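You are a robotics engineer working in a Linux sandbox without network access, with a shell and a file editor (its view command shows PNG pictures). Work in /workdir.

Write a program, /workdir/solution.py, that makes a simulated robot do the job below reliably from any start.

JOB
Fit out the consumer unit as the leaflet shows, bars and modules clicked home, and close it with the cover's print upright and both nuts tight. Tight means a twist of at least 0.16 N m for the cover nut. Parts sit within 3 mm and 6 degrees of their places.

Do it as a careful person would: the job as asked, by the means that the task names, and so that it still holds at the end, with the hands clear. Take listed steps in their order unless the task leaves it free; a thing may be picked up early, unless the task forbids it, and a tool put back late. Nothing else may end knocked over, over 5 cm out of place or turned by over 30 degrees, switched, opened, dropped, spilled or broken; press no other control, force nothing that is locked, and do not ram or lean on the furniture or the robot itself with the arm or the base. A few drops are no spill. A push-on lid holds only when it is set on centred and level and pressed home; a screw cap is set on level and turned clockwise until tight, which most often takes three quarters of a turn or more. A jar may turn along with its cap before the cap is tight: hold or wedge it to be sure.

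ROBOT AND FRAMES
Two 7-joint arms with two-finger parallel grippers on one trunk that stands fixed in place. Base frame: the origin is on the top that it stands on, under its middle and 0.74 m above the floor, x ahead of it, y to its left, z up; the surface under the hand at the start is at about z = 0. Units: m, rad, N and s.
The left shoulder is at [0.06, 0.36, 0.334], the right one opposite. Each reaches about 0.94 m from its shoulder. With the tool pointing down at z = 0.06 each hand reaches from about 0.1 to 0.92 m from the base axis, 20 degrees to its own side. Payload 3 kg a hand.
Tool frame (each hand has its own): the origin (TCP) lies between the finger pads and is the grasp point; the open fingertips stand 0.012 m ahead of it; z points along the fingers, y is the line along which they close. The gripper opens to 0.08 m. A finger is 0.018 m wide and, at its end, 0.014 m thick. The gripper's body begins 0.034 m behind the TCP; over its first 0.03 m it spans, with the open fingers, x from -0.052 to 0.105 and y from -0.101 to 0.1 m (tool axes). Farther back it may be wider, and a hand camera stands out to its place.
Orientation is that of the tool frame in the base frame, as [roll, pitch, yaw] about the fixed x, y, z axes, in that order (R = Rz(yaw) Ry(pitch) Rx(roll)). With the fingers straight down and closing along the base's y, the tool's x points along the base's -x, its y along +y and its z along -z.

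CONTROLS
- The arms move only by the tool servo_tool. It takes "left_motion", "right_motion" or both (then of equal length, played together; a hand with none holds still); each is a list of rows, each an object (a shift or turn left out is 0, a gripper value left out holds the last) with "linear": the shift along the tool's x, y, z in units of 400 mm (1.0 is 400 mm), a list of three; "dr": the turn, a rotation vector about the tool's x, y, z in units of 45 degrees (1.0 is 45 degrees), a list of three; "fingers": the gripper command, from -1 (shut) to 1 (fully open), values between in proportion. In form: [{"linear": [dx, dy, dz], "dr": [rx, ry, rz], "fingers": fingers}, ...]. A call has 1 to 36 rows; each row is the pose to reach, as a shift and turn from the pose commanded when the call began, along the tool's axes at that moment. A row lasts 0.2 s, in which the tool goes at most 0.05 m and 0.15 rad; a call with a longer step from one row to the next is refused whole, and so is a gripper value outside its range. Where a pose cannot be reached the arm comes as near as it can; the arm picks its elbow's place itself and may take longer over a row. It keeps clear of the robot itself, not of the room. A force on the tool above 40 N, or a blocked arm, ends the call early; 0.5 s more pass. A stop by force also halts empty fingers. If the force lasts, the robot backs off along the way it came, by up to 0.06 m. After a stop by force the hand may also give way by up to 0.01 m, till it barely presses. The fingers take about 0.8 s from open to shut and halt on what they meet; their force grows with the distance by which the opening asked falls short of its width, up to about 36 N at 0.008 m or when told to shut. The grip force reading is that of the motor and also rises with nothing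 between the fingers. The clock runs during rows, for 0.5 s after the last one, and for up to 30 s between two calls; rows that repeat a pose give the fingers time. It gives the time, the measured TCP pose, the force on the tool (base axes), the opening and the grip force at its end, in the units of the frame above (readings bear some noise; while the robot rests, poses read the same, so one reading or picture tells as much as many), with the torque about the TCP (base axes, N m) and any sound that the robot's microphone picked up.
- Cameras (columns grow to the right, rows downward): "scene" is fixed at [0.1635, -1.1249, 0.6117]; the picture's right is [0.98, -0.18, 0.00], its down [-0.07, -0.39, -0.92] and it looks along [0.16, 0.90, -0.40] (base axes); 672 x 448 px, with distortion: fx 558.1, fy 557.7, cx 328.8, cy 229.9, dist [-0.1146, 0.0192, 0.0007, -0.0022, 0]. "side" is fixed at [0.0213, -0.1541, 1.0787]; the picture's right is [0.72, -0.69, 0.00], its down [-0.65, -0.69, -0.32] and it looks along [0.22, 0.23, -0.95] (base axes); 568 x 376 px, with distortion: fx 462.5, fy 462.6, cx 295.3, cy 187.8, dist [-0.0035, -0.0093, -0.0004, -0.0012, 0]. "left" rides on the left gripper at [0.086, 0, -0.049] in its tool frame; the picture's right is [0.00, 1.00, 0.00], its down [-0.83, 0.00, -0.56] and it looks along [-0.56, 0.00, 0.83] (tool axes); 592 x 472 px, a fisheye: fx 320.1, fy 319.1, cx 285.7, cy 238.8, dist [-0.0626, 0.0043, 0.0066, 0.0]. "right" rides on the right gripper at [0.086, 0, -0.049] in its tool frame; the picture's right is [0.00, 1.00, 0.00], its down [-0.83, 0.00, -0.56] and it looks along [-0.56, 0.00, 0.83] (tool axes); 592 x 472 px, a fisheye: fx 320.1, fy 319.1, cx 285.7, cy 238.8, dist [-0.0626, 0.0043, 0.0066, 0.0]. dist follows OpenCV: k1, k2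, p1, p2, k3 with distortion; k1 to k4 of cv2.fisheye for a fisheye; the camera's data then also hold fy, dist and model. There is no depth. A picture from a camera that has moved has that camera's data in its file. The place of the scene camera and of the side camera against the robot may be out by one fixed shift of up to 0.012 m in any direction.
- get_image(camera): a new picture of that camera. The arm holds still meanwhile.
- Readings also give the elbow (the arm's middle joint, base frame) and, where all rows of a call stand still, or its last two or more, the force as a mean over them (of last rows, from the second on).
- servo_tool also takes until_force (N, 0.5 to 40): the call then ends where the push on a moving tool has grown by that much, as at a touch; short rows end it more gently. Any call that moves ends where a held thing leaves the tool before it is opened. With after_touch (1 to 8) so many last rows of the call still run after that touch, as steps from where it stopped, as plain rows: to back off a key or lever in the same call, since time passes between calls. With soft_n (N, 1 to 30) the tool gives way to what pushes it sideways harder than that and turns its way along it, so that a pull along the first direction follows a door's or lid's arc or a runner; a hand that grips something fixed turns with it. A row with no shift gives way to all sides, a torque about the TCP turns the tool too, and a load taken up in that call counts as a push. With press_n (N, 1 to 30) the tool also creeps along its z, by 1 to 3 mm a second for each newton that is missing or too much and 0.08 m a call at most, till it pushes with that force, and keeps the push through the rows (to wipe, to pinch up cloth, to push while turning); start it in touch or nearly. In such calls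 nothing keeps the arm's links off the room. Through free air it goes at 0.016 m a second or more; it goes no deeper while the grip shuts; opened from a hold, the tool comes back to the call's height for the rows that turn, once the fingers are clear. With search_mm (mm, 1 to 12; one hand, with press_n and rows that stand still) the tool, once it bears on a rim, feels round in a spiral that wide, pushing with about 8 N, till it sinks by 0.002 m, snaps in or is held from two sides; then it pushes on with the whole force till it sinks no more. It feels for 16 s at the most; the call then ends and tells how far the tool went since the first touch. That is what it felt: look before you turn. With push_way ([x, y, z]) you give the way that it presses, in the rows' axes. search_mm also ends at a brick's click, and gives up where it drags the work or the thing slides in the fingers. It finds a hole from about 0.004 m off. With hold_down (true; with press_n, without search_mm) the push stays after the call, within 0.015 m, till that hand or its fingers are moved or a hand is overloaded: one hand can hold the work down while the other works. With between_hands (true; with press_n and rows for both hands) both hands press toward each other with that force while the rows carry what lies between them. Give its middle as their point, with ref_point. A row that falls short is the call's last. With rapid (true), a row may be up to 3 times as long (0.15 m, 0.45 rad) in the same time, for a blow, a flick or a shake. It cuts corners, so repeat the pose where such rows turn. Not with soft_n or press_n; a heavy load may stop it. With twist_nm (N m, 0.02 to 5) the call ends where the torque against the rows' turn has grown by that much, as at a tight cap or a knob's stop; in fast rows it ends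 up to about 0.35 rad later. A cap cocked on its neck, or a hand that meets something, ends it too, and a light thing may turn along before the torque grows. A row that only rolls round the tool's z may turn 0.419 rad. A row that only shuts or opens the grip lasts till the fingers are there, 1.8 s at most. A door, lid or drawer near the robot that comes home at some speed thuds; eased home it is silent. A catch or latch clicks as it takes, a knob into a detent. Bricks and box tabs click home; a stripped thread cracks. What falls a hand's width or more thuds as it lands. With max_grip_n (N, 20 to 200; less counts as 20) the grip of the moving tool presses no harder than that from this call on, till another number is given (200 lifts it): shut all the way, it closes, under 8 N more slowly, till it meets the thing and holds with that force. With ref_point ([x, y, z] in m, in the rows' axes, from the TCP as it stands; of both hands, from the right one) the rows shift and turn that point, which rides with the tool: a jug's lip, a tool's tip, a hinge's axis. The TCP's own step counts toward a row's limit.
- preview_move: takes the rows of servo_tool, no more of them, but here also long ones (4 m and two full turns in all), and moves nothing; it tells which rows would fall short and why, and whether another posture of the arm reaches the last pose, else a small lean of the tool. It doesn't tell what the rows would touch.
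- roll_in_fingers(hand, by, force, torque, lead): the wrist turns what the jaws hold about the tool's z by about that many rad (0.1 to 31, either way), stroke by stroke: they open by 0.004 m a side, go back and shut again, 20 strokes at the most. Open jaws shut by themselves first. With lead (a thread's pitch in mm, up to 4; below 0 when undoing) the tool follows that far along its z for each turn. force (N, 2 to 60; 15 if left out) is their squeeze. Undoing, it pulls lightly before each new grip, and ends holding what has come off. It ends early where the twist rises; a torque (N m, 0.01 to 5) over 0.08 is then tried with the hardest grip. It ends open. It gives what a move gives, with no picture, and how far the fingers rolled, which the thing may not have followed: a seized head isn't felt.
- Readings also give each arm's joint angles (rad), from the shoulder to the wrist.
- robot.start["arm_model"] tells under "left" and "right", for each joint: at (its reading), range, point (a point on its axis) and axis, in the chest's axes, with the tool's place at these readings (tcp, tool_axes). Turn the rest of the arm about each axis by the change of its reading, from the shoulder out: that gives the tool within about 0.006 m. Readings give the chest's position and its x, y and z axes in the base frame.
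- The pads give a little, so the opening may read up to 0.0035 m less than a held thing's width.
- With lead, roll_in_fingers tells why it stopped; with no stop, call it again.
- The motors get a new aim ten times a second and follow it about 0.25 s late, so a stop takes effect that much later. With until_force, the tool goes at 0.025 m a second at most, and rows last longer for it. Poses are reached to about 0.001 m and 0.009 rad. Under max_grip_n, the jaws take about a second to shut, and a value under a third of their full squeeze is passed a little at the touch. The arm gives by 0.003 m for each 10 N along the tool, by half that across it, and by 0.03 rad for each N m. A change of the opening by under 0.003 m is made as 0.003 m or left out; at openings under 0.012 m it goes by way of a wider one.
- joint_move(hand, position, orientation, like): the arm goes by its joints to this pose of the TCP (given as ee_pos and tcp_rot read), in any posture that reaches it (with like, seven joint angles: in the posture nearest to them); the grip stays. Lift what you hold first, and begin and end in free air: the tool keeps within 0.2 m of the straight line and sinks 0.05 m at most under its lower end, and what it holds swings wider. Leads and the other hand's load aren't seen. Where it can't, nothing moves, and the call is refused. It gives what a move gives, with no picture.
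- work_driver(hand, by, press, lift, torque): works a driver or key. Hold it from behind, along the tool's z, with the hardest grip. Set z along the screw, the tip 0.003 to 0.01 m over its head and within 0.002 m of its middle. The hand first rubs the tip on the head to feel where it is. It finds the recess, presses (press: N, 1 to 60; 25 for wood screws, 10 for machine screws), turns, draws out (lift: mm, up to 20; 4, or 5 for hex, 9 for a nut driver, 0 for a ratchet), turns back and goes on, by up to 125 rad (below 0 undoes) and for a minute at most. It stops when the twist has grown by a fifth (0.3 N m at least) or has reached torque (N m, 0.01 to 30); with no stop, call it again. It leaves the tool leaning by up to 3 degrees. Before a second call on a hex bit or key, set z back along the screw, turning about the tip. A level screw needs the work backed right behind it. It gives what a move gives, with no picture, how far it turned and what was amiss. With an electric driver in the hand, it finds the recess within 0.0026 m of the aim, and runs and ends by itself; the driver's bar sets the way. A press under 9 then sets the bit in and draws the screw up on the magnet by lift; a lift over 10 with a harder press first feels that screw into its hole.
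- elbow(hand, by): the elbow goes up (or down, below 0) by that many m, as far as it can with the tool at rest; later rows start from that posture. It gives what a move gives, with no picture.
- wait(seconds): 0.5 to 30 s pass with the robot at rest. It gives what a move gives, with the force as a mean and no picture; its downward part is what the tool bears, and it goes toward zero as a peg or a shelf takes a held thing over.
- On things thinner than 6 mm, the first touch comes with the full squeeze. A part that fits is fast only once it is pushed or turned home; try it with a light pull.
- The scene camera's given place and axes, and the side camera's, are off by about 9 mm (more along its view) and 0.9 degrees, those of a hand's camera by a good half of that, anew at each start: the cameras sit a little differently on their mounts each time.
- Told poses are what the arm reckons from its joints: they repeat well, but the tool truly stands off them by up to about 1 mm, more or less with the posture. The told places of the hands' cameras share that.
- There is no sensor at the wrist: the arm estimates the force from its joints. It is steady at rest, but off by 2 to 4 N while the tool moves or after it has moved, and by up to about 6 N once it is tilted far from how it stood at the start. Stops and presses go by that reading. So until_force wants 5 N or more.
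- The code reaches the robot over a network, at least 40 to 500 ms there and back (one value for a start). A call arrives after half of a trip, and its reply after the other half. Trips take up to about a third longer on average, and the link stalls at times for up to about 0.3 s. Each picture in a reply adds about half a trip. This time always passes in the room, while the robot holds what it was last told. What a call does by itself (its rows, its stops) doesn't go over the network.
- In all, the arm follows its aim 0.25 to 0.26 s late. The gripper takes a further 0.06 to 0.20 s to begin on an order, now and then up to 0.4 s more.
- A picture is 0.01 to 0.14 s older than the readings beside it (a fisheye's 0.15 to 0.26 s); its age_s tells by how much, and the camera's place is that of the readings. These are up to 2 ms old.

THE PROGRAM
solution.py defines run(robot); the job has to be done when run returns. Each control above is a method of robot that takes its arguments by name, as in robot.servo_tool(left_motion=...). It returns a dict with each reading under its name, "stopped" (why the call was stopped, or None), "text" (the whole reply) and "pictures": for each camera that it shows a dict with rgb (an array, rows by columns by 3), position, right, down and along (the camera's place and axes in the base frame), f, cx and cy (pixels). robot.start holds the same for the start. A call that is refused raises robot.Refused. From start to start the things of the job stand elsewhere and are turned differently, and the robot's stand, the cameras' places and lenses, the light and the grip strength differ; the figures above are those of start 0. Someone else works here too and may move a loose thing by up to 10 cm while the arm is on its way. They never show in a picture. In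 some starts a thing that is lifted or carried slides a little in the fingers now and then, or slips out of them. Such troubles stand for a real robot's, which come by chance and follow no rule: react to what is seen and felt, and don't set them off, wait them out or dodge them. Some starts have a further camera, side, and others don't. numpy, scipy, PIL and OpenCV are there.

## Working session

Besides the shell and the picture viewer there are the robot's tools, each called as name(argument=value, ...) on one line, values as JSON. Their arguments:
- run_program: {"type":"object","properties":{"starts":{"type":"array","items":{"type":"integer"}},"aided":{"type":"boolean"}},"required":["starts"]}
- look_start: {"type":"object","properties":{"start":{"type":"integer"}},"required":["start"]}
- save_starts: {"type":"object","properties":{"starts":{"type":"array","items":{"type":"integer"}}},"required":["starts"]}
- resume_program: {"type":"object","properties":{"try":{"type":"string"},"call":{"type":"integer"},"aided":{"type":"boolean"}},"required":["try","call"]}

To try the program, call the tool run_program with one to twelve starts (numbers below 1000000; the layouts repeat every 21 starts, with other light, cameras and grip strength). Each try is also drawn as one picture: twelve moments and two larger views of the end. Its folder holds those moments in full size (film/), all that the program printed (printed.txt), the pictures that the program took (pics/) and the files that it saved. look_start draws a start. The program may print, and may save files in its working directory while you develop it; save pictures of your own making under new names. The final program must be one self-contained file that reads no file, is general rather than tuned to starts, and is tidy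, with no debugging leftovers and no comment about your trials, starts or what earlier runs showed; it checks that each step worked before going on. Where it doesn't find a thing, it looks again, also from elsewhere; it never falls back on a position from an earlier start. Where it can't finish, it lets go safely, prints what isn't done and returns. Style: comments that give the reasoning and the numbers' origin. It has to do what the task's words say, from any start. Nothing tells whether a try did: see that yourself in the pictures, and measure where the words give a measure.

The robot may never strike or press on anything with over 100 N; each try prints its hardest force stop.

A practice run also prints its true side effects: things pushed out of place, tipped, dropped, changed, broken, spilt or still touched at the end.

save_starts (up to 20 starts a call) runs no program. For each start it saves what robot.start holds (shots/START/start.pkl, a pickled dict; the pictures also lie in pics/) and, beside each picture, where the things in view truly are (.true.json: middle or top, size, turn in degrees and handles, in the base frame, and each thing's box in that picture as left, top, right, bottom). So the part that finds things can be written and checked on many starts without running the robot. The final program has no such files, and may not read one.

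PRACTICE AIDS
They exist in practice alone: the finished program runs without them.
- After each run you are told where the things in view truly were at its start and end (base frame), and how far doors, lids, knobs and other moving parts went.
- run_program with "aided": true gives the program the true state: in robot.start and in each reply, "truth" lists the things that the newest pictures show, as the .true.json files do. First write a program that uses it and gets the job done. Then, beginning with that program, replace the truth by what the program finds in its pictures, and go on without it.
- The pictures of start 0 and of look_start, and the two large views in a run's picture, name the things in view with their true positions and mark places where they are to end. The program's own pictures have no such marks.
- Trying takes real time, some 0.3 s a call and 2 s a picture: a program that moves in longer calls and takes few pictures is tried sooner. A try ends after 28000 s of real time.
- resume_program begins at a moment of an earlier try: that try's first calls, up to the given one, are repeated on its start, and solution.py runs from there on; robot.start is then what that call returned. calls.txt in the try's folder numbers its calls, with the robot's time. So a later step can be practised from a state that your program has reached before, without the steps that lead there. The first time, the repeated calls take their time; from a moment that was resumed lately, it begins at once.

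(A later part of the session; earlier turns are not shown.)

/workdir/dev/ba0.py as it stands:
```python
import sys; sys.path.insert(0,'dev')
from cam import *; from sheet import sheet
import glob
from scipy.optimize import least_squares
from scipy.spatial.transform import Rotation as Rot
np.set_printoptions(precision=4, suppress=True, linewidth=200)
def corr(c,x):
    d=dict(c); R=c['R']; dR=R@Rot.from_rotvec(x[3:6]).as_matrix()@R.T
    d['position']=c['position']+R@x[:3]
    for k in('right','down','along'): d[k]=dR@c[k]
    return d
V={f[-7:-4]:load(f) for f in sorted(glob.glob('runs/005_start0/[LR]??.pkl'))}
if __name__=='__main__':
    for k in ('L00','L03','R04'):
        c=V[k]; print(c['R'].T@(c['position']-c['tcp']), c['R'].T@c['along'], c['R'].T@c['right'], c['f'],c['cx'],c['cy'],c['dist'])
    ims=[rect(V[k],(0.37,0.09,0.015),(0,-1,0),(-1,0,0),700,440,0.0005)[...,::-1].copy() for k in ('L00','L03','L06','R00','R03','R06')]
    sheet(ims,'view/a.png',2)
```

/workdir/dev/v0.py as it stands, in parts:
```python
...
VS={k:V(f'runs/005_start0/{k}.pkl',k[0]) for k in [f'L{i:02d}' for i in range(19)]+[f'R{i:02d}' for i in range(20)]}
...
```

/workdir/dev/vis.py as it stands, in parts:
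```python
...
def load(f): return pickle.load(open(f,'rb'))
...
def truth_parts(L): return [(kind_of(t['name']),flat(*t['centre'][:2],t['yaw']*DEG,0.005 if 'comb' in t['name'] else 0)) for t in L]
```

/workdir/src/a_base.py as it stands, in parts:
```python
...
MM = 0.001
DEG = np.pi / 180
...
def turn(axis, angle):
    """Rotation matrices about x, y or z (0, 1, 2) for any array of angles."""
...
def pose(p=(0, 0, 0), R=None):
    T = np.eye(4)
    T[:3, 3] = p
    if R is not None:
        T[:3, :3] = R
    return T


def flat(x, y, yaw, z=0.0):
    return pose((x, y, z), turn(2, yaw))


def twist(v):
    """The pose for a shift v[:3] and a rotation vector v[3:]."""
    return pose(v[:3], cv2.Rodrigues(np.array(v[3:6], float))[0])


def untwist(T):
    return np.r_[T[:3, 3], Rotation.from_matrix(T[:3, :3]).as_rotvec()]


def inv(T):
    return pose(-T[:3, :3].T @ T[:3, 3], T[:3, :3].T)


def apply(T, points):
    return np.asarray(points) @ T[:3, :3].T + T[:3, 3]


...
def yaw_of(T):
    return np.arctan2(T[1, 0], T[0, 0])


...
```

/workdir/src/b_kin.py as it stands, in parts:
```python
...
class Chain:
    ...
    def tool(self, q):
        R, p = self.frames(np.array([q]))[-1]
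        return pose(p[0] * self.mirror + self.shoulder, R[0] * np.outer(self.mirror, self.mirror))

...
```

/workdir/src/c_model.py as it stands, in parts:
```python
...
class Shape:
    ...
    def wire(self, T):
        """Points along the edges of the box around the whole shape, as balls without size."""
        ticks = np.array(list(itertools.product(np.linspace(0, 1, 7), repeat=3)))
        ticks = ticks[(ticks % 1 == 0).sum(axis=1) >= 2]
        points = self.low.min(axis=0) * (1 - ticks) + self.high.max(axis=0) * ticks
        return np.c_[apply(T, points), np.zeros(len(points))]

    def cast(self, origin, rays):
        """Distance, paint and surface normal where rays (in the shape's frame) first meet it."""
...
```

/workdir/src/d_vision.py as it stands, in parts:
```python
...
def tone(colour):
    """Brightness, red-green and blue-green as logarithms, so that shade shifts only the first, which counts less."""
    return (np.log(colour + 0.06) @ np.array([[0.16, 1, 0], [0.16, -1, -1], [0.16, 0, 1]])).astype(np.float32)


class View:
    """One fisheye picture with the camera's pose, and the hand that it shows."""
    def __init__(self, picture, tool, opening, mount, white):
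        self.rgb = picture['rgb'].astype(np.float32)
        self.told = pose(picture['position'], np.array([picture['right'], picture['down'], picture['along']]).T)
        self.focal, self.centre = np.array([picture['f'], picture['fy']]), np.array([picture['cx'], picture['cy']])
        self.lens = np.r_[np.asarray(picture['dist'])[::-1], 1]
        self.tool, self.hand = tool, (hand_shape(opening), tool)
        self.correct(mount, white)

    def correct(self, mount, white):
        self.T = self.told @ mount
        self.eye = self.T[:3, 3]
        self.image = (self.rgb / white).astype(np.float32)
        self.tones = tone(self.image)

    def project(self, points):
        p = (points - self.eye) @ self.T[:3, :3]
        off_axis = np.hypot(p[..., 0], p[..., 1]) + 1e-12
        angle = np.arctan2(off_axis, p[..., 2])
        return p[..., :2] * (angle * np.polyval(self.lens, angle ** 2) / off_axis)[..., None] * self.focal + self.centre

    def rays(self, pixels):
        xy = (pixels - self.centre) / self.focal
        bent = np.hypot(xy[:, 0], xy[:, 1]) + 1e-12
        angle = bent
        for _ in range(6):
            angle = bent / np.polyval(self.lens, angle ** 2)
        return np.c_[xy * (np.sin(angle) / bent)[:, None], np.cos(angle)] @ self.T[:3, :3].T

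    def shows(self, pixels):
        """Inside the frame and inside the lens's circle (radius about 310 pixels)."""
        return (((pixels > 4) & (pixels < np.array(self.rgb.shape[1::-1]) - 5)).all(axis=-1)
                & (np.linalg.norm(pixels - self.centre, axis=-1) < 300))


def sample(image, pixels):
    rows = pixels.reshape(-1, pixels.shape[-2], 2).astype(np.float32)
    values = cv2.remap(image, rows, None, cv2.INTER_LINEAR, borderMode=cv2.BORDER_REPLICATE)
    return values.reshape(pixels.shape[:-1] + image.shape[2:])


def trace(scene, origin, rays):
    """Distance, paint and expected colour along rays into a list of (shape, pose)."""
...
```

```bash
cd /workdir; cat src/f_arm.py src/g_cell.py; cat dev/vis.py dev/v0.py dev/sheet.py
```

```text
# ---------------------------------------------------------------- moving an arm

PARKED = np.array([-1.4, -0.3, 0.0, 1.9, 0.0, 1.54, 0.0])  # high up and swung out to its own side
SELF_GAP = 0.027  # the robot itself refuses to come nearer than about 25 mm to its own body
ROOM_GAP = 0.012
WORLD = np.eye(4)


class Arm:
    def __init__(self, cell, side):
        self.cell, self.side, self.chain = cell, side, Chain(cell.robot.start, side)
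        self.mount, self.white = np.eye(4), np.full(3, 150.0)
        self.load = self.held = None  # the thing in the fingers, and its pose in the tool frame
        self.note(cell.robot.start)
        self.aim = self.tool

    def note(self, reply):
        self.q = np.array(reply[self.side + '_joint angles'])
        self.tool = pose(reply[self.side + '_ee_pos'], Rotation.from_euler('xyz', reply[self.side + '_tcp_rot']).as_matrix())
        self.force = np.array(reply[self.side + '_ft_force'])
        self.torque = np.array(reply[self.side + '_ft_torque'])
        self.opening = reply[self.side + '_gripper_width']

    @property
    def other(self):
        return next(arm for arm in self.cell.arms if arm is not self)

    def look(self):
        """A picture at rest; the fisheye's pictures are up to 0.26 s old, so the arm first waits."""
        self.cell.call('wait', seconds=0.5)
        picture = self.cell.robot.get_image(camera=self.side)['pictures'][self.side]
        return View(picture, self.tool, self.opening, self.mount, self.white)

    # ----- planning

    def burden(self):
        fingers = balls(finger_balls(self.opening))
        return fingers if self.load is None else np.r_[fingers, self.load.shape.wire(self.held)]

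    def spare(self, q, extra, low=False, beside=PARKED):
        """How much room each posture leaves beyond what it needs; `low` lets the hand go down among the things."""
        body = self.chain.body(q, extra)
        neighbour = np.concatenate(self.other.chain.body(np.array([beside]), balls(finger_balls(OPEN))), axis=1)
        moving = np.concatenate(body[1:4] if low else body[1:], axis=1)
        return np.minimum.reduce([self.chain.own_gap(body) - SELF_GAP, 0.2 * (self.chain.slack(q) - 0.04),
                                  ball_gap(np.concatenate(body[1:], axis=1), neighbour) - SELF_GAP,
                                  box_gap(moving, self.cell.keep_out()) - ROOM_GAP])

    def ranked(self, T, extra, low=False):
        """The clear postures for a pose with their costs, best first: arm in one plane, room to spare."""
        q = self.chain.postures(T)
        if not len(q):
            return []
        spare = self.spare(q, extra, low)
        cost = 8 * (np.abs(q[:, 2]) + np.abs(q[:, 4])) + 3 * np.abs(q[:, 6]) + 800 * np.clip(0.02 - spare, 0, 1)
        return [(cost[i], q[i]) for i in np.argsort(cost) if spare[i] > 0]

    def route(self, goal):
        """Postures up to `goal` between which the joints can move straight, by trees grown from both ends."""
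        def spare(q):
            return self.spare(q, self.burden(), beside=self.other.q)

        least = min(0, spare(np.array([self.q, goal])).min()) - 0.001

        def joined(a, b):
            line = np.linspace(a, b, int(np.abs(a - b).max() / 0.03) + 2)
            return spare(line[::6]).min() > least and spare(line).min() > least

        def length(path):
            return np.linalg.norm(np.diff(path, axis=0) * [2, 2, 2, 2, 1, 1, 0.5], axis=1).sum()

        if joined(self.q, goal):
            return [goal]
        dice, trees = np.random.default_rng(0), ([[self.q]], [[goal]])
        for scatter in np.linspace(0.15, 1.0, 12):
            vias = self.q + (goal - self.q) * dice.random((150, 1)) + dice.normal(size=(150, 7)) * scatter
            vias = vias[spare(vias) > 0.005]
            for via in sorted(vias, key=lambda q: length([self.q, q, goal]))[:20]:
                links = [next((path + [via] for path in sorted(tree, key=lambda p: length(p + [via]))[:4]
                               if joined(path[-1], via)), None) for tree in trees]
                if all(links):
                    return links[0][1:] + links[1][-2::-1]
                for tree, link in zip(trees, links):
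                    tree += [link] if link else []
        raise Trouble(f'the {self.side} arm has no clear way')

    # ----- moving

    def travel(self, goal):
        """Through free air to a posture. Long swings are cut up, since joint_move allows only a small bow."""
        ahead = self.route(goal)
        while ahead:
            line = np.array([self.chain.tool(q)[:3, 3] for q in np.linspace(self.q, ahead[0], 9)])
            bow = np.linalg.norm(line - np.linspace(line[0], line[-1], 9), axis=1).max()
            if bow > 0.15 or line[:, 2].min() < line[[0, -1], 2].min() - 0.035:
                ahead.insert(0, (self.q + ahead[0]) / 2)
                continue
            q = ahead.pop(0)
            T = self.chain.tool(q)
            self.cell.call('joint_move', hand=self.side, position=T[:3, 3].tolist(), like=q.tolist(),
                           orientation=Rotation.from_matrix(T[:3, :3]).as_euler('xyz').tolist())
            self.aim = self.tool if self.cell.stopped else T
            if self.cell.stopped:
                raise Trouble(self.cell.stopped)

    def travel_to(self, T):
        options = self.ranked(T, self.burden())
        if not options:
            raise Trouble(f'the {self.side} arm cannot reach a pose')
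        self.travel(min(options, key=lambda o: o[0] + 3 * np.abs(o[1] - self.q).sum())[1])

    def park(self):
        if np.abs(self.q - PARKED).max() > 0.15:
            self.travel(PARKED)

    def take_over(self):
        """Only one arm works at a time; the other is parked well out of its way."""
        self.other.park()

    def row(self, T, opening=None):
        change = untwist(inv(self.aim) @ T)
        row = {'linear': (change[:3] / 0.4).tolist(), 'dr': (change[3:] / (45 * DEG)).tolist()}
        return row if opening is None else {**row, 'fingers': float(np.clip(opening / 0.04 - 1, -1, 1))}

    def reaches(self, poses):
        reply = self.cell.robot.preview_move(**{self.side + '_motion': [self.row(T) for T in poses]})
        return 'fall short' not in reply['text']

    def go(self, T, step=0.02, turn_step=0.1, opening=None, **options):
        """Straight to a pose, at most `step` a row. Returns why the robot stopped on the way, or None."""
        while True:
            change = untwist(inv(self.aim) @ T)
            count = int(max(np.linalg.norm(change[:3]) / step, np.linalg.norm(change[3:]) / turn_step)) + 1
            poses = [self.aim @ twist(change * i / count) for i in range(1, min(count, 36) + 1)]
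            self.cell.call('servo_tool', **{self.side + '_motion': [self.row(P, opening) for P in poses]}, **options)
            self.aim = self.tool if self.cell.stopped else poses[-1]
            if self.cell.stopped or count <= 36:
                return self.cell.stopped

    def grip(self, opening, **options):
        self.go(self.aim, opening=opening, **options)


# ---------------------------------------------------------------- the work place

class Thing:
    def __init__(self, kind, T):
        self.kind, self.shape, self.T, self.seated = kind, SHAPES[kind], T, False


class Cell:
    """The robot and what it knows of the things before it."""

    def __init__(self, robot):
        self.robot, self.stopped, self.heard = robot, None, ''
        self.arms = self.left, self.right = Arm(self, 'left'), Arm(self, 'right')
        self.unit, self.things = None, []

    def call(self, control, **arguments):
        try:
            reply = getattr(self.robot, control)(**arguments)
        except self.robot.Refused as refusal:
            raise Trouble(f'{control} was refused: {refusal}')
        for arm in self.arms:
            arm.note(reply)
        self.stopped = reply['stopped']
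        self.heard += str(reply.get('heard') or '')
        return reply

    def furniture(self):
        """Table, wall, the mast between the arms, and the leaflet's stand, which leans back behind the unit."""
        fixed = [solid(WORLD, -300, 900, -900, 900, -100, 0), solid(WORLD, 820, 900, -900, 900, 0, 1500),
                 solid(WORLD, -200, 85, -55, 55, 0, 150), solid(WORLD, -400, 20, -45, 45, 0, 1500)]
        y, half = (0, 340) if self.unit is None else (self.unit[1, 3], 220)
        return fixed + [solid(pose((0.53, y, 0), turn(1, 34 * DEG)), 0, 200, -half, half, -30, 345)]

    def keep_out(self):
        """What a travelling arm stays clear of: the furniture, the loose things' height, the unit with its cover."""
        solids = self.furniture() + [solid(WORLD, -300, 900, -900, 900, -100, 75)]
        return solids if self.unit is None else solids + [solid(self.unit, -150, 150, -95, 95, 0, 102)]

    def scene(self, without=None):
        """What the pictures should show, as (shape, pose)."""
        things = [(t.shape, t.T) for t in self.things if t is not without]
        return things if self.unit is None or without == 'unit' else things + [(SHAPES['unit'], self.unit)]

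    def solids(self, without=None):
        return self.furniture() + [s for shape, T in self.scene(without) for s in shape.solids(T)]
import sys,pickle,glob,time; sys.path.insert(0,'/workdir/dev')
import os
for f in sorted(glob.glob('/workdir/src/[a-y]_*.py')): exec(compile(open(f).read(),f,'exec'))
from sheet import sheet
np.set_printoptions(precision=4,suppress=True,linewidth=200)
def load(f): return pickle.load(open(f,'rb'))
def overlay(v,shape,T,others=[],S=3,crop=True,pad=25,px=None):
    e=Edges(v,shape,T,others); off,tr=e.offsets(T,2) if len(e.points) else ([],[])
    uv=v.project(apply(T,e.points)) if len(e.points) else v.project(T[None,:3,3])
    lo=np.maximum(uv.min(0)-pad,0).astype(int) if crop else np.zeros(2,int); hi=np.minimum(uv.max(0)+pad,[592,472]).astype(int) if crop else np.array([592,472])
    if px: S=px/max(hi-lo)
    im=cv2.resize(v.rgb[lo[1]:hi[1],lo[0]:hi[0],::-1].astype(np.uint8),None,fx=S,fy=S,interpolation=cv2.INTER_CUBIC)
    for p,o,t in zip(uv,off,tr):
        c=(0,255,0) if t>0.3 and abs(o)<0.6 else (0,200,255) if t>0.3 else (255,0,255)
        cv2.circle(im,tuple((((p-lo+0.5)*S-0.5)*16).astype(int)),20,c,-1,cv2.LINE_AA,4)
    return im
def render(v,scene,k=2):
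    u,w=np.meshgrid(np.arange(0,592,k),np.arange(0,472,k)); px=np.c_[u.ravel(),w.ravel()].astype(float)
    d,p,c=trace(scene+[v.hand,(TABLE,np.eye(4))],v.eye,v.rays(px))
    return p.reshape(u.shape),c.reshape(u.shape+(3,)),v.image[::k,::k]
NAMES={'inlet':'inlet','comb':'comb','cover':'cover','neutral':'neutral','earth':'earth','stair':'orange'}
def kind_of(n):
    for k,v in NAMES.items():
        if k in n: return v
    return n.split()[0]
def truth_parts(L): return [(kind_of(t['name']),flat(*t['centre'][:2],t['yaw']*DEG,0.005 if 'comb' in t['name'] else 0)) for t in L]
exec(open('dev/vis.py').read()); exec(open('dev/dims.py').read())
from ba0 import corr
X,_,_=load('dev/cal0.pkl')
def V(f,h,w=0.08):
    c=load(f); return View(corr(c,X[h]),pose(c['tcp'],c['R']),w,np.eye(4),np.array([153,157,138.]))
parts=truth_parts(load('dev/lay.pkl')[0])
VS={k:V(f'runs/005_start0/{k}.pkl',k[0]) for k in [f'L{i:02d}' for i in range(19)]+[f'R{i:02d}' for i in range(20)]}
U=flat(0.3602,0.1003,-np.pi/2+0.0016)
scene=[(SHAPES[k],T) for k,T in parts]
import cv2, numpy as np, sys, glob
def sheet(files, out, cols=3, scale=1.0, labels=None):
    ims=[]
    for i,f in enumerate(files):
        im=cv2.imread(f) if isinstance(f,str) else f.copy()
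        if im is None: im=np.zeros((100,100,3),np.uint8)
        if scale!=1: im=cv2.resize(im,None,fx=scale,fy=scale,interpolation=cv2.INTER_CUBIC if scale>1 else cv2.INTER_AREA)
        lab=labels[i] if labels else (f if isinstance(f,str) else '')
        cv2.putText(im,str(lab)[-40:],(3,14),0,0.45,(0,0,255),1)
        ims.append(im)
    h=max(i.shape[0] for i in ims); w=max(i.shape[1] for i in ims)
    rows=(len(ims)+cols-1)//cols
    S=np.zeros((rows*h,cols*w,3),np.uint8)
    for k,im in enumerate(ims):
        r,c=divmod(k,cols); S[r*h:r*h+im.shape[0],c*w:c*w+im.shape[1]]=im
    cv2.imwrite(out,S)
if __name__=='__main__':
    sheet(sys.argv[4:],sys.argv[1],int(sys.argv[2]),float(sys.argv[3]))
```

```bash
cd /workdir; cat dev/t3.py; cat dev/t7.py; cat dev/e3.py | head -80; python3 -c "
import pickle
L=pickle.load(open('dev/lay.pkl','rb'))
for t in L[0]: print(t)
"
```

```text
exec(open('src/a_base.py').read()+open('src/b_kin.py').read())
import pickle,re,time
np.set_printoptions(precision=3,suppress=True,linewidth=200)
st=pickle.load(open('shots/0/start.pkl','rb')); C={h:Chain(st,h) for h in('left','right')}
LAY=pickle.load(open('dev/lay.pkl','rb'))
def boxes(t):
    T=flat(*t['centre'][:2],t['yaw']*DEG); n=t['name']; w=t['size'][0]*500
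    if 'cover' in n: return [solid(T,-145,145,-90,90,0,38),solid(T,-26,26,54,66,38,56),solid(T,-26,26,-66,-54,38,56)]
    if n.endswith(' bar'): return [solid(T,-43,43,-7,7,0,22)]
    if 'inlet' in n: return [solid(T,-16,16,-7,7,0,24)]
    if 'comb' in n: return [solid(T,-62,62,-12,12,0,26)]
    return [solid(T,-w,w,-41,41,0,45),solid(T,-w,w,-22,22,45,73)]
order=['neutral','earth','cable','red','yellow','purple','blue','black','green','stair','blank','comb','cover']
rank=lambda t:[i for i,k in enumerate(order) if k in t['name']][0]
park=np.array([[-1.4,-0.5,0,2.4,0,1.25,0]])
OTHER={h:np.concatenate(C['left' if h=='right' else 'right'].body(park,balls([])),1) for h in C}
def feasible(h,T,w,sol):
    ex=balls(finger_balls(w)); H=carry_balls(T[None,:3,:3],T[None,:3,3],np.r_[balls(HAND_BALLS),ex])
    if box_gap(H,sol)[0]<0.003: return None
    c=C[h]; Q=c.postures(T,36); Q=Q[c.slack(Q)>0.05]
    if not len(Q): return None
    b=c.body(Q,ex); g=np.minimum(c.own_gap(b),ball_gap(np.concatenate(b[2:],1),OTHER[h]))
    ok=(g>0.027)&(box_gap(np.concatenate(b[1:4],1),sol)>0.01)
    if not ok.any(): return None
    return (abs(Q[ok,4])+abs(Q[ok,2])).min()
for s in range(20):
    L=LAY[s]; uy=[t for t in L if 'comb' in t['name']][0]['centre'][1]+0.27; U=flat(0.36,uy,-np.pi/2)
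    fixed=[solid(np.eye(4),-500,1000,-1000,1000,-100,0),solid(U,-145,145,-90,90,0,45),solid(U,128,140,-6,6,0,92),solid(U,-140,-128,-6,6,0,92),solid(np.eye(4),-150,100,-65,65,0,170)]
    line=[]
    for t in sorted(L,key=rank):
        n=t['name']; r=rank(t)
        if r>10 or r==2: continue
        sol=fixed+[b for u in L if u is not t and rank(u)>=r for b in boxes(u)]
        P=flat(*t['centre'][:2],t['yaw']*DEG); cands=[]
        if r<2:
            for mis in(0,15,-15,30,-30,45,-45,55,-55):
                for fl in(0,180):
                    for lean in(0,15,-15,30,45,60):
                        for off in(0,15,-15,30,-30):
                            a=abs(mis)*DEG; w=(20*np.sin(a)+16)/np.cos(a)*MM
                            cands.append((abs(mis)+abs(lean)*0.5+abs(off)*0.7,f'm{mis}l{lean}o{off}',pose((off*MM,0,0.027),downward((fl+mis)*DEG,lean*DEG)),w))
        else:
            for fl in(0,180):
                for lean in(0,15,-15,30):
                    cands.append((abs(lean)*0.5,f'N{lean}',pose((0,0,0.06),downward(fl*DEG,lean*DEG)),0.056))
                for lean in(0,15,-15,30,40,50,60):
                    for off in(0,15,-15):
                        cands.append((50+abs(lean)*0.5+abs(off)*0.3,f'S{lean}o{off}',pose((0,off*MM,0.06),downward((fl+90)*DEG,lean*DEG)),0.028))
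        cands.sort(key=lambda c:c[0]); own='left' if r<2 else 'right'; res=[]
        for h in(own,'left' if own=='right' else 'right'):
            best=None
            for cost,tag,G,w in cands:
                if best and cost>best[0]: break
                f=feasible(h,P@G,w,sol)
                if f is not None and(best is None or cost+15*f<best[0]): best=(cost+15*f,tag,f)
            res.append(f'{best[1]}~{best[2]:.1f}' if best else '-')
            if best and best[0]<10: break
        d=np.hypot(t['centre'][0]-0.06,abs(t['centre'][1])-0.36)
        if len(res)>1: line.append(f'{n[:4]}({d:.3f}) '+'|'.join(res))
    print(s,'; '.join(line),flush=True)
exec(open("dev/v0.py").read())
rng=np.random.default_rng(0)
for i,(k,T) in enumerate(parts):
    oth=[s for j,s in enumerate(scene) if j!=i]+[(SHAPES['unit'],U)]
    vs=[v for v in VS.values() if np.linalg.norm(v.eye-T[:3,3])<0.4 and len(Edges(v,SHAPES[k],T,oth).points)>20][:8]
    E=[];t0=time.time()
    for v in vs:
        T0=T@twist(rng.normal(size=6)*[.002,.002,0,0,0,.04])
        T1=scan([v],SHAPES[k],T0,oth,grid(x=np.arange(-6,7,1.5),y=np.arange(-6,7,1.5),yaw=np.arange(-6,7,3)))
        T1,s=fit([v],SHAPES[k],T1,oth,[.004,.004,.0007,.003,.003,.1],(3,2,1.5)); d=untwist(inv(T)@T1); E.append([d[0]*1000,d[1]*1000,d[5]/DEG,s])
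    E=np.array(E); print(k,len(vs),'mean',E.mean(0).round(2),'sd',E.std(0).round(2),'min support',E[:,3].min().round(2),round((time.time()-t0)/len(vs),2),'s')
def run(robot):
    b=Bot(robot); D=np.radians
    jm(b,'left',[0.3,0.6,0.35],down(D(0))); b.show('left')
    h='right'
    R=down(D(88)); jm(b,h,[0.376,-0.231,0.12],R); b.show(h); b.grip(h,0.056); b.show(h)
    b.go(h,[0.376,-0.231,0.10],R); b.show(h);b.pic(h,'p0')
    b.go(h,[0.376,-0.231,0.060],R,step=0.02); b.show(h); b.pic(h,'p1')
    b.grip(h,0); b.show(h,'gripped'); b.pic(h,'p2')
    b.go(h,[0.376,-0.231,0.17],R); b.show(h); b.pic(h,'p3')
    R=down(D(90)); jm(b,h,[0.360,0.1995-0.002,0.17],R); b.show(h); b.pic(h,'p4')
    b.go(h,[0.360,0.1995-0.002,0.095],R,step=0.02); b.show(h); b.pic(h,'p5')
    b.go(h,[0.360,0.1995-0.0005,0.095],R,step=0.02); b.show(h)
    for z in np.arange(0.092,0.074,-0.002):
        r=b.go(h,[0.360,0.1995-0.0005,z],R); b.show(h,f'z {z:.3f}')
        if b.force(h)[2]>28: break
    b.pic(h,'p6')
    b.grip(h,0.056); b.show(h); b.go(h,[0.36,0.19,0.15]); b.pic(h,'p7')
{'name': 'cable inlet', 'centre': [0.166, 0.137, 0.012], 'size': [0.031, 0.014, 0.024], 'yaw': -92.0, 'tilt': 0, 'foot_top_z': [0.0, 0.024]}
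{'name': 'cable inlet', 'centre': [0.208, 0.014, 0.012], 'size': [0.031, 0.014, 0.024], 'yaw': -101.0, 'tilt': 0, 'foot_top_z': [0.0, 0.024]}
{'name': 'comb busbar', 'centre': [0.485, -0.17, 0.015], 'size': [0.124, 0.008, 0.021], 'yaw': -90.0, 'tilt': 0, 'foot_top_z': [0.005, 0.026], 'box': [25, 22, 108, 62]}
{'name': 'consumer unit cover', 'centre': [0.396, 0.43, 0.028], 'size': [0.29, 0.18, 0.056], 'yaw': -83.0, 'tilt': 0, 'foot_top_z': [0.0, 0.056], 'box': [404, -88, 610, 108]}
{'name': 'neutral bar', 'centre': [0.164, 0.264, 0.011], 'size': [0.086, 0.014, 0.022], 'yaw': -122.0, 'tilt': 0, 'foot_top_z': [0.0, 0.022]}
{'name': 'earth bar', 'centre': [0.252, 0.406, 0.011], 'size': [0.086, 0.014, 0.022], 'yaw': -110.0, 'tilt': 0, 'foot_top_z': [0.0, 0.022]}
{'name': 'red main switch', 'centre': [0.376, -0.231, 0.037], 'size': [0.036, 0.082, 0.073], 'yaw': -92.0, 'tilt': 0, 'foot_top_z': [0.0, 0.073], 'box': [-16, -59, 83, 43]}
{'name': 'yellow trip switch', 'centre': [0.394, -0.103, 0.037], 'size': [0.036, 0.082, 0.073], 'yaw': -107.0, 'tilt': 0, 'foot_top_z': [0.0, 0.073], 'box': [28, -85, 157, 29]}
{'name': 'purple marked breaker', 'centre': [0.251, -0.254, 0.037], 'size': [0.018, 0.082, 0.073], 'yaw': -94.0, 'tilt': 0, 'foot_top_z': [0.0, 0.073]}
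{'name': 'blue marked breaker', 'centre': [0.224, -0.096, 0.037], 'size': [0.018, 0.082, 0.073], 'yaw': -100.0, 'tilt': 0, 'foot_top_z': [0.0, 0.073]}
{'name': 'blue marked breaker', 'centre': [0.137, -0.246, 0.037], 'size': [0.018, 0.082, 0.073], 'yaw': -113.0, 'tilt': 0, 'foot_top_z': [0.0, 0.073]}
{'name': 'black marked breaker', 'centre': [0.259, -0.199, 0.037], 'size': [0.018, 0.082, 0.073], 'yaw': -97.0, 'tilt': 0, 'foot_top_z': [0.0, 0.073]}
{'name': 'green marked breaker', 'centre': [0.25, -0.321, 0.037], 'size': [0.018, 0.082, 0.073], 'yaw': -65.0, 'tilt': 0, 'foot_top_z': [0.0, 0.073]}
{'name': 'green marked breaker', 'centre': [0.282, -0.149, 0.037], 'size': [0.018, 0.082, 0.073], 'yaw': -80.0, 'tilt': 0, 'foot_top_z': [0.0, 0.073]}
{'name': 'stair timer module', 'centre': [0.393, -0.168, 0.035], 'size': [0.018, 0.082, 0.07], 'yaw': -98.0, 'tilt': 0, 'foot_top_z': [0.0, 0.07], 'box': [-6, -73, 118, 47]}
{'name': 'blank module', 'centre': [0.402, -0.306, 0.033], 'size': [0.018, 0.082, 0.066], 'yaw': -99.0, 'tilt': 0, 'foot_top_z': [0.0, 0.066], 'box': [-24, -18, 38, 64]}
```

View /workdir/start0/pics/000_side.png

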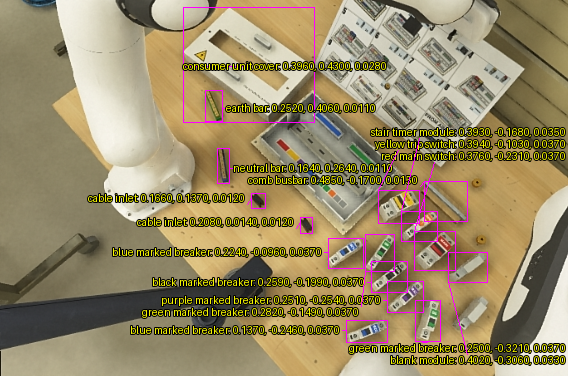

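View /workdir/start0/pics/000_scene.png

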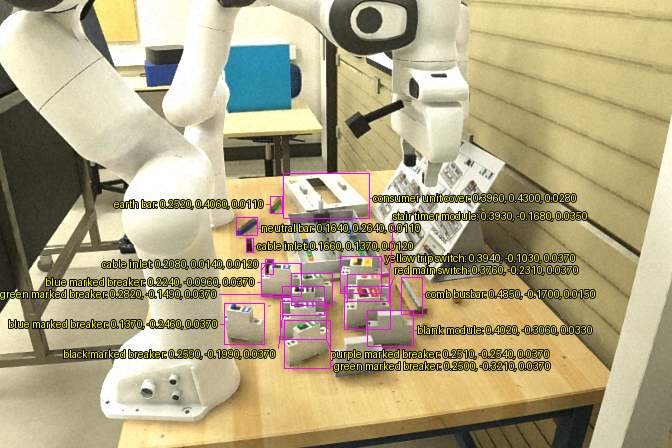

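```bash
cd /workdir; cat > src/e_find.py <<'EOF'


# ---------------------------------------------------------------- finding things anywhere on the table

SPOT = 2 * MM
TONE_SPREAD = np.array([0.22, 0.16, 0.22], np.float32)  # how far a paint's tone strays between lights and cameras


class Pattern:
    """A shape from above, as groups of points of one height and paint, and a ring of free air around them."""

    def __init__(self, shape, rest):
        corners = shape.wire(rest)[:, :3]
        low, high = corners.min(axis=0) - 6 * MM, corners.max(axis=0) + 6 * MM
        x, y = np.meshgrid(np.arange(low[0], high[0], MM), np.arange(low[1], high[1], MM))
        tops = np.c_[x.ravel(), y.ravel(), np.ones(x.size)]
        depth, paint, _ = shape.cast(apply(inv(rest), tops), np.tile(-rest[2, :3], (x.size, 1)))
        inside = np.isfinite(depth)
        level = np.round((1 - np.where(inside, depth, 1)) / (3 * MM))
        groups = {(z * 3 * MM, p): inside & (level == z) & (paint == p) for z, p in set(zip(level[inside], paint[inside]))}
        apart = cv2.distanceTransform((~inside).reshape(x.shape).astype(np.uint8), cv2.DIST_L2, 3).ravel()
        groups[round(0.6 * corners[:, 2].max() / (3 * MM)) * 3 * MM, None] = (apart > 2.5) & (apart < 6)
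        self.groups = []
        for key, members in groups.items():
            core = cv2.erode(members.reshape(x.shape).astype(np.uint8), np.ones((2, 2))).ravel() > 0
            if core.sum() >= 12:
                points = np.random.default_rng(0).permutation(tops[core, :2])[:40]
                # A small mark tells as much about a thing's kind as a large plain face.
                self.groups.append((key, points, min(core.sum(), 200) ** 0.5))


class Plan:
    """Views merged on level planes: how much each spot at some height looks like a paint, or like free air."""

    def __init__(self, views, low, high):
        self.views, self.low, self.maps = views, np.array(low), {}
        self.spots = np.dstack(np.meshgrid(*(np.arange(a, b, SPOT) for a, b in zip(low, high))))

    def map(self, z, paint):
        if (z, paint) not in self.maps:
            points = np.dstack([self.spots, np.full(self.spots.shape[:2], z)])
            wanted = tone(COLOURS[PAINTS.index('wood') if paint is None else paint])
            total, weights, most = np.zeros((3,) + points.shape[:2], np.float32)
            for view in self.views:
                pixels = view.project(points)
                like = np.exp(-0.5 * (((view.tones - wanted) / TONE_SPREAD) ** 2).sum(axis=-1))
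                clear = sample(view.clear, pixels) * (view.eye[2] > z + 0.02)
                like = sample(like, pixels) * clear
                # Near and steep views are the sharpest and the least hidden.
                weight = (view.eye[2] - z) ** 4 / ((points - view.eye) ** 2).sum(axis=-1) ** 4
                total, weights, most = total + like * weight, weights + clear * weight, np.maximum(most, like)
            # Air is free if any view sees the table through it.
            self.maps[z, paint] = (most if paint is None else total / (weights + 1e-3)).astype(np.float32)
        return self.maps[z, paint]

    def candidates(self, shape, rest, count):
        """The best `count` separate places for a shape that rests so, as (score from 0 to 1, pose)."""
        groups = sorted(Pattern(shape, rest).groups, key=lambda g: self.map(*g[0]).mean() / g[2])
        # Each spot that looks like the rarest group is tried as one of its points, under all turns.
        key, points, _ = groups[0]
        anchor = points[np.linalg.norm(points - points.mean(axis=0), axis=1).argmin()]
        likely = cv2.GaussianBlur(self.map(*key), (0, 0), 1).ravel()
        spots = self.spots.reshape(-1, 2)[np.argsort(-likely)[:min(3000, (likely > 0.15).sum() + 1)]]
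        yaws = np.arange(0, 360, 4) * DEG
        scores = np.zeros((len(yaws), len(spots)))
        for score, R in zip(scores, turn(2, yaws)[:, :2, :2]):
            for key, points, weight in groups:
                cells = (spots[:, None] - self.low + (points - anchor) @ R.T) / SPOT
                score += weight * np.log(sample(self.map(*key), cells).mean(axis=1) + 0.05)
        scores = np.exp(scores / sum(g[2] for g in groups))
        middles = spots - (turn(2, yaws)[:, :2, :2] @ anchor)[:, None]
        found = []
        while len(found) < count and scores.max() > 0:
            best = np.unravel_index(scores.argmax(), scores.shape)
            found.append((scores[best], flat(*middles[best], yaws[best[0]]) @ rest))
            scores[np.linalg.norm(middles - middles[best], axis=-1) < 0.016] = 0
        return found
EOF
python3 - <<'EOF'
import re
s=open('/workdir/src/d_vision.py').read()
s=s.replace("""        self.correct(mount, white)

    def correct""","""        self.correct(mount, white)
        pixels = np.dstack(np.meshgrid(np.arange(0, 592, 8), np.arange(0, 472, 8))).reshape(-1, 2) + 3.5
        clear = self.shows(pixels) & np.isinf(trace([self.hand], self.eye, self.rays(pixels))[0])
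        clear = cv2.resize(clear.reshape(59, 74).astype(np.float32), self.rgb.shape[1::-1], interpolation=cv2.INTER_NEAREST)
        self.clear = cv2.erode(clear, np.ones((11, 11)))  # 1 where the picture shows the room, not the hand

    def correct""")
open('/workdir/src/d_vision.py','w').write(s)
EOF
cat > dev/t9.py <<'EOF'
exec(open("dev/v0.py").read())
for k,v in VS.items():
    print(k,v.eye.round(2),v.T[:3,2].round(2),end=' | ')
print()
vs=[v for v in VS.values() if v.eye[2]>0.26]
print(len(vs))
t0=time.time()
P=Plan(vs,(0.08,-0.68),(0.68,0.68))
for k in SHAPES:
    rest=pose((0,0,0.005)) if k=='comb' else np.eye(4)
    c=P.candidates(SHAPES[k],rest,4)
    print(k,[(round(s,2),T[:2,3].round(3).tolist(),round(yaw_of(T)/DEG)) for s,T in c],round(time.time()-t0,1))
EOF
python3 dev/t9.py | sed 's/np.float64//g'
```

```text
L00 [0.37 0.09 0.27] [-0.01 -0.01 -1.  ] | L01 [0.28 0.09 0.23] [ 0.4   0.   -0.92] | L02 [0.33 0.13 0.24] [ 0.16 -0.16 -0.97] | L03 [0.37 0.09 0.25] [ 0.    0.01 -1.  ] | L04 [0.37 0.23 0.23] [-0.   -0.55 -0.83] | L05 [0.41 0.13 0.26] [-0.17 -0.17 -0.97] | L06 [0.51 0.11 0.26] [-0.54 -0.1  -0.83] | L07 [0.46 0.11 0.18] [-0.68 -0.12 -0.73] | L08 [0.37 0.3  0.18] [-0.   -0.56 -0.83] | L09 [0.37 0.1  0.18] [-0.   -0.55 -0.83] | L10 [0.18 0.15 0.13] [ 0.75  0.   -0.66] | L11 [0.18 0.02 0.13] [ 0.75 -0.   -0.66] | L12 [0.33 0.15 0.17] [ 0.56  0.   -0.83] | L13 [0.25 0.44 0.28] [ 0.55 -0.01 -0.83] | L14 [0.38 0.48 0.28] [ 0.12 -0.2  -0.97] | L15 [0.4  0.55 0.23] [-0.   -0.55 -0.83] | L16 [0.4  0.36 0.25] [ 0.  0. -1.] | L17 [0.51 0.47 0.23] [-0.52 -0.19 -0.84] | L18 [0.4  0.45 0.18] [-0.5  -0.25 -0.83] | R00 [0.37 0.   0.29] [-0.    0.01 -1.  ] | R01 [0.27 0.09 0.23] [ 0.4   0.01 -0.92] | R02 [0.33 0.05 0.24] [ 0.16  0.17 -0.97] | R03 [0.37 0.08 0.25] [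 0.    0.01 -1.  ] | R04 [ 0.37 -0.06  0.22] [-0.01  0.56 -0.83] | R05 [0.41 0.03 0.26] [-0.17  0.23 -0.96] | R06 [0.52 0.06 0.26] [-0.55  0.09 -0.83] | R07 [0.37 0.09 0.18] [-0.01  0.55 -0.83] | R08 [ 0.37 -0.11  0.18] [-0.01  0.56 -0.83] | R09 [ 0.39 -0.17  0.26] [-0.01  0.   -1.  ] | R10 [ 0.39 -0.27  0.2 ] [-0.01  0.55 -0.83] | R11 [ 0.4  -0.44  0.13] [-0.01  0.81 -0.59] | R12 [ 0.34 -0.37  0.13] [-0.01  0.8  -0.59] | R13 [ 0.33 -0.36  0.14] [ 0.16  0.76 -0.63] | R14 [ 0.37 -0.17  0.18] [ 0.55  0.01 -0.83] | R15 [ 0.48 -0.27  0.16] [-0.01  0.56 -0.83] | R16 [ 0.52 -0.23  0.18] [-0.    0.07 -1.  ] | R17 [ 0.59 -0.21  0.18] [-0.53  0.18 -0.83] | R18 [ 0.5  -0.24  0.22] [-0.53  0.18 -0.83] | R19 [ 0.33 -0.25  0.38] [-0.01 -0.01 -1.  ] | 
7
red [((0.66), [0.376, -0.229], -92), ((0.42), [0.376, -0.213], -92), ((0.41), [0.376, -0.245], -92), ((0.34), [0.308, 0.184], -100)] 1.5
yellow [((0.64), [0.395, -0.102], -108), ((0.44), [0.397, -0.086], -108), ((0.44), [0.389, -0.118], -108), ((0.34), [0.411, -0.104], -172)] 2.1
purple [((0.63), [0.251, -0.252], -96), ((0.39), [0.308, 0.134], -108), ((0.37), [0.277, -0.256], 84), ((0.36), [0.308, 0.118], -52)] 2.4
blue [((0.54), [0.223, -0.095], -104), ((0.45), [0.429, 0.133], 56), ((0.44), [0.14, -0.245], -112), ((0.44), [0.43, 0.172], 52)] 3.0
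black [((0.57), [0.29, -0.0], -4), ((0.57), [0.291, 0.018], -8), ((0.57), [0.422, 0.223], -92), ((0.55), [0.309, 0.205], 104)] 4.5
green [((0.61), [0.281, -0.148], -80), ((0.58), [0.248, -0.321], -68), ((0.41), [0.428, 0.034], 64), ((0.41), [0.428, 0.052], 116)] 5.0
orange [((0.6), [0.393, -0.168], -100), ((0.35), [0.318, 0.03], -16), ((0.34), [0.374, -0.173], -68), ((0.34), [0.381, -0.157], -144)] 5.6
blank [((0.71), [0.688, 0.276], -96), ((0.71), [0.548, -0.479], -92), ((0.7), [0.67, 0.274], -96), ((0.65), [0.555, 0.296], 60)] 6.4
unit [((0.69), [0.36, 0.099], -92), ((0.42), [0.36, 0.115], -88), ((0.36), [0.36, 0.083], -92), ((0.35), [0.343, 0.09], -104)] 11.4
cover [((0.63), [0.4, 0.43], -80), ((0.58), [0.383, 0.429], -88), ((0.57), [0.418, 0.094], -64), ((0.56), [0.38, 0.412], -92)] 12.5
neutral [((0.38), [0.168, 0.265], -120), ((0.33), [0.158, 0.249], -120), ((0.29), [0.15, 0.235], -120), ((0.28), [0.185, 0.3], -112)] 13.0
earth [((0.25), [0.249, -0.32], 108), ((0.23), [0.254, -0.337], 24), ((0.22), [0.23, -0.347], 20), ((0.2), [0.223, -0.332], 144)] 13.1
inlet [((0.88), [0.078, 0.006], -92), ((0.78), [0.21, 0.016], -96), ((0.76), [0.079, 0.022], -152), ((0.71), [0.166, 0.138], -96)] 13.7
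comb [((0.84), [0.643, -0.102], 8), ((0.83), [0.591, 0.332], -8), ((0.82), [0.665, -0.101], 4), ((0.82), [0.607, 0.332], -8)] 14.1
nut [((0.78), [0.58, -0.193], 100), ((0.62), [0.479, -0.291], 68), ((0.56), [0.564, -0.187], -88), ((0.55), [0.302, 0.169], -56)] 14.5
```

```bash
cd /workdir; cat > dev/t10.py <<'EOF'
exec(open("dev/vis.py").read())
for s in range(0,20,2):
    st=load(f'shots/{s}/start.pkl')
    for h in('left','right'):
        p=st['pictures'][h]; tool=pose(st[h+'_ee_pos'],Rotation.from_euler('xyz',st[h+'_tcp_rot']).as_matrix())
        v=View(p,tool,0.08,np.eye(4),np.ones(3)); C=inv(tool)@v.T
        print(s,h,p['rgb'].shape,C[:3,3],C[:3,2].round(2),round(p['f']),round(p['cx']),round(p['cy']),np.round(p['dist'],3),np.array(st['arm_model'][h]['point'][0]),tool[:3,3].round(2))
EOF
python3 dev/t10.py
```

```text
0 left (472, 592, 3) [ 0.0874 -0.0011 -0.0487] [-0.56 -0.    0.83] 320 286 239 [-0.063  0.004  0.007  0.   ] [0.06 0.36 0.  ] [0.63 0.09 0.3 ]
0 right (472, 592, 3) [ 0.086  -0.0002 -0.0498] [-0.56 -0.    0.83] 320 286 239 [-0.063  0.004  0.007  0.   ] [ 0.06 -0.36  0.  ] [ 0.41 -0.38  0.36]
2 left (472, 592, 3) [ 0.0867 -0.0008 -0.0482] [-0.56  0.    0.83] 320 286 239 [-0.063  0.004  0.007  0.   ] [0.06 0.36 0.  ] [ 0.62 -0.01  0.36]
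2 right (472, 592, 3) [ 0.086   0.0001 -0.0496] [-0.56  0.    0.83] 320 286 239 [-0.063  0.004  0.007  0.   ] [ 0.06 -0.36  0.  ] [ 0.37 -0.48  0.37]
4 left (472, 592, 3) [ 0.0872 -0.001  -0.0488] [-0.56 -0.    0.83] 320 286 239 [-0.063  0.004  0.007  0.   ] [0.06 0.36 0.  ] [ 0.54 -0.03  0.3 ]
4 right (472, 592, 3) [ 0.0859  0.0001 -0.0494] [-0.56 -0.    0.83] 320 286 239 [-0.063  0.004  0.007  0.   ] [ 0.06 -0.36  0.  ] [ 0.38 -0.39  0.36]
6 left (472, 592, 3) [ 0.0871 -0.0008 -0.0488] [-0.56  0.    0.83] 320 286 239 [-0.063  0.004  0.007  0.   ] [0.06 0.36 0.  ] [0.6  0.12 0.32]
6 right (472, 592, 3) [ 0.0857 -0.0001 -0.0494] [-0.56  0.    0.83] 320 286 239 [-0.063  0.004  0.007  0.   ] [ 0.06 -0.36  0.  ] [ 0.47 -0.25  0.35]
8 left (472, 592, 3) [ 0.0869 -0.0011 -0.0486] [-0.56  0.    0.83] 320 286 239 [-0.063  0.004  0.007  0.   ] [0.06 0.36 0.  ] [ 0.49 -0.    0.29]
8 right (472, 592, 3) [ 0.0859  0.0002 -0.0493] [-0.56  0.    0.83] 320 286 239 [-0.063  0.004  0.007  0.   ] [ 0.06 -0.36  0.  ] [ 0.35 -0.39  0.36]
10 left (472, 592, 3) [ 0.0872 -0.0009 -0.0487] [-0.56 -0.    0.83] 320 286 239 [-0.063  0.004  0.007  0.   ] [0.06 0.36 0.  ] [ 0.56 -0.06  0.36]
10 right (472, 592, 3) [ 0.0859  0.0005 -0.0495] [-0.56 -0.    0.83] 320 286 239 [-0.063  0.004  0.007  0.   ] [ 0.06 -0.36  0.  ] [ 0.48 -0.5   0.34]
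12 left (472, 592, 3) [ 0.0872 -0.0008 -0.0488] [-0.56  0.    0.83] 320 286 239 [-0.063  0.004  0.007  0.   ] [0.06 0.36 0.  ] [0.56 0.05 0.32]
12 right (472, 592, 3) [ 0.0862  0.0002 -0.0494] [-0.56  0.    0.83] 320 286 239 [-0.063  0.004  0.007  0.   ] [ 0.06 -0.36  0.  ] [ 0.46 -0.32  0.3 ]
14 left (472, 592, 3) [ 0.0872 -0.001  -0.0486] [-0.56 -0.    0.83] 320 286 239 [-0.063  0.004  0.007  0.   ] [0.06 0.36 0.  ] [ 0.54 -0.02  0.33]
14 right (472, 592, 3) [ 0.0861  0.0004 -0.0493] [-0.56 -0.    0.83] 320 286 239 [-0.063  0.004  0.007  0.   ] [ 0.06 -0.36  0.  ] [ 0.39 -0.45  0.39]
16 left (472, 592, 3) [ 0.0871 -0.001  -0.0488] [-0.56 -0.    0.83] 320 286 239 [-0.063  0.004  0.007  0.   ] [0.06 0.36 0.  ] [ 0.48 -0.08  0.36]
16 right (472, 592, 3) [ 0.086   0.0006 -0.0498] [-0.56 -0.    0.83] 320 286 239 [-0.063  0.004  0.007  0.   ] [ 0.06 -0.36  0.  ] [ 0.38 -0.4   0.32]
18 left (472, 592, 3) [ 0.0871 -0.0006 -0.0486] [-0.56 -0.    0.83] 320 286 239 [-0.063  0.004  0.007  0.   ] [0.06 0.36 0.  ] [ 0.57 -0.02  0.29]
18 right (472, 592, 3) [ 0.0863  0.0004 -0.0498] [-0.56 -0.    0.83] 320 286 239 [-0.063  0.004  0.007  0.   ] [ 0.06 -0.36  0.  ] [ 0.37 -0.46  0.33]
```

```bash
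cd /workdir; cat > dev/t11.py <<'EOF'
exec(open("dev/vis.py").read())
U=flat(0.3602,0.1003,-np.pi/2+0.0016)
from ba0 import corr
X,_,_=load('dev/cal0.pkl')
parts=truth_parts(load('dev/lay.pkl')[0]); scene=[(SHAPES[k],T) for k,T in parts]
for h in 'LR':
    rows=[]
    for i in range(13 if h=='L' else 10):
        c=load(f'runs/005_start0/{h}{i:02d}.pkl'); tool=pose(c['tcp'],c['R'])
        v0=View(c,tool,0.08,np.eye(4),np.array([153,157,138.])); v=View(corr(c,X[h]),tool,0.08,np.eye(4),np.array([153,157,138.]))
        T,s=fit([v],SHAPES['unit'],U,scene,[.003]*3+[.01]*3)
        C=inv(tool)@v0.T
        print(h,i,(C[:3,3]*1000).round(1),untwist(C)[3:].round(4),round(s,2),(untwist(inv(U)@T)*1000).round(1))
        rows.append((v0.T,tool,inv(v.T)@T))
    for name,k in(('cam',0),('tool',1)):
        C0=np.eye(4) if k==0 else inv(rows[0][1])@rows[0][0]
        f=lambda x:np.concatenate([untwist(inv(U@flat(*x[6:]))@r[k]@C0@twist(x[:6])@r[2])/([.001]*3+[.005]*3) for r in rows])
        r=least_squares(f,np.zeros(9)); print(name,(r.x*1000).round(1),r.fun.reshape(-1,6).std(0).round(2))
EOF
python3 dev/t11.py
```

```text
L 0 [ 87.3  -0.9 -49.1] [-0.4666 -0.4672  1.5195] 0.99 [-0.7  0.1  0.1 -2.2  3.9 -0.1]
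L 1 [ 87.1  -1.3 -48.9] [-0.467  -0.4684  1.5195] 0.98 [-0.2 -0.1 -0.3 -2.2  1.3  1.1]
L 2 [ 87.2  -1.  -48.9] [-0.4669 -0.4682  1.5189] 0.97 [-0.4 -0.  -0.2  0.   1.4  1.2]
L 3 [ 87.3  -1.  -48.9] [-0.4664 -0.4687  1.5188] 0.99 [-0.2  0.  -0.3  1.6  0.3  0.7]
L 4 [ 87.   -0.9 -48.7] [-0.4687 -0.468   1.5203] 1.0 [-0.2 -0.3 -0.2 -1.4  0.5  0. ]
L 5 [ 87.2  -1.1 -48.9] [-0.4685 -0.4669  1.5203] 0.99 [-0.5 -0.1 -0.  -0.8 -0.6  1.1]
L 6 [ 86.8  -0.9 -49. ] [-0.4683 -0.4673  1.5204] 0.9 [-0.5 -0.7 -0.2  1.1  0.   1.3]
L 7 [ 87.1  -1.  -48.8] [-0.469  -0.4677  1.5198] 0.97 [-0.3 -0.2 -0.1 -0.6  0.5  0.8]
L 8 [ 87.2  -1.  -48.8] [-0.4682 -0.4675  1.5203] 0.97 [-0.4 -0.3  0.  -3.  -0.3 -0.6]
L 9 [ 87.3  -0.9 -49. ] [-0.4666 -0.4683  1.5196] 1.0 [-0.3 -0.2 -0.  -1.1 -0.2  0.7]
L 10 [ 87.1  -1.  -48.8] [-0.4675 -0.469   1.5196] 0.91 [-0.3  0.8  0.4  5.9  0.4  2.1]
L 11 [ 86.9  -0.9 -48.6] [-0.4672 -0.4686  1.5189] 0.91 [-0.7  0.7  0.1  6.5 -1.4  0.7]
L 12 [ 87.4  -1.1 -48.6] [-0.4673 -0.4687  1.5181] 0.98 [-0.3 -0.1  0.2 -3.2 -1.1  1.5]
cam [ 4.7  5.   2.4 10.9 -1.5 -2.5 -0.5 -0.  -0.8] [0.16 0.31 0.18 0.58 0.21 0.14]
tool [ 4.6  4.9  2.6  9.7 -1.5 -2.2 -0.6 -0.  -0.9] [0.17 0.29 0.23 0.58 0.19 0.17]
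R 0 [ 86.3  -0.1 -49.3] [-0.4667 -0.4672  1.5206] 0.96 [ 1.  -0.  -1.  -1.  -1.4 -1.8]
R 1 [ 86.2   0.1 -49.3] [-0.4667 -0.4698  1.519 ] 0.89 [ 1.   0.2 -1.  -2.1  2.8 -1.3]
R 2 [ 85.9   0.4 -49.7] [-0.4683 -0.4683  1.5195] 0.98 [ 0.3  0.  -0.7 -4.3  2.1 -1.4]
R 3 [ 85.9   0.3 -49.4] [-0.4669 -0.4676  1.5203] 0.98 [ 0.1 -0.5 -1.  -4.3  0.1 -2.3]
R 4 [ 86.1  -0.1 -49.4] [-0.4685 -0.4659  1.5198] 0.96 [-0.  -0.3 -0.4 -2.3 -2.  -0.3]
R 5 [ 86.2   0.1 -49.7] [-0.4682 -0.466   1.5197] 0.97 [ 0.6 -0.8 -0.2 -1.7 -3.7 -1.7]
R 6 [ 86.1   0.2 -49.3] [-0.468  -0.4677  1.5204] 0.9 [ 1.3 -0.7 -0.6  0.8 -4.1 -0.2]
R 7 [ 85.8   0.2 -49.6] [-0.4679 -0.4663  1.5196] 1.0 [ 0.  -0.2 -0.1 -3.8 -0.8 -0.5]
R 8 [ 86.    0.  -49.5] [-0.468  -0.4667  1.5196] 0.94 [-0.2 -0.3 -0.2 -5.1 -0.6 -0.7]
R 9 [ 86.    0.2 -49.5] [-0.4664 -0.4674  1.5202] 0.99 [-0.3 -0.3 -0.3 -0.3  2.8 -2.2]
cam [ 1.8 -2.6 -0.2  7.1  5.9 -8.9  0.8 -0.4 -0.5] [0.3  0.21 0.34 0.27 0.35 0.05]
tool [ 2.1 -2.2 -0.2  6.6  6.2 -8.6  0.7 -0.2 -1.4] [0.36 0.23 0.32 0.36 0.38 0.11]
```

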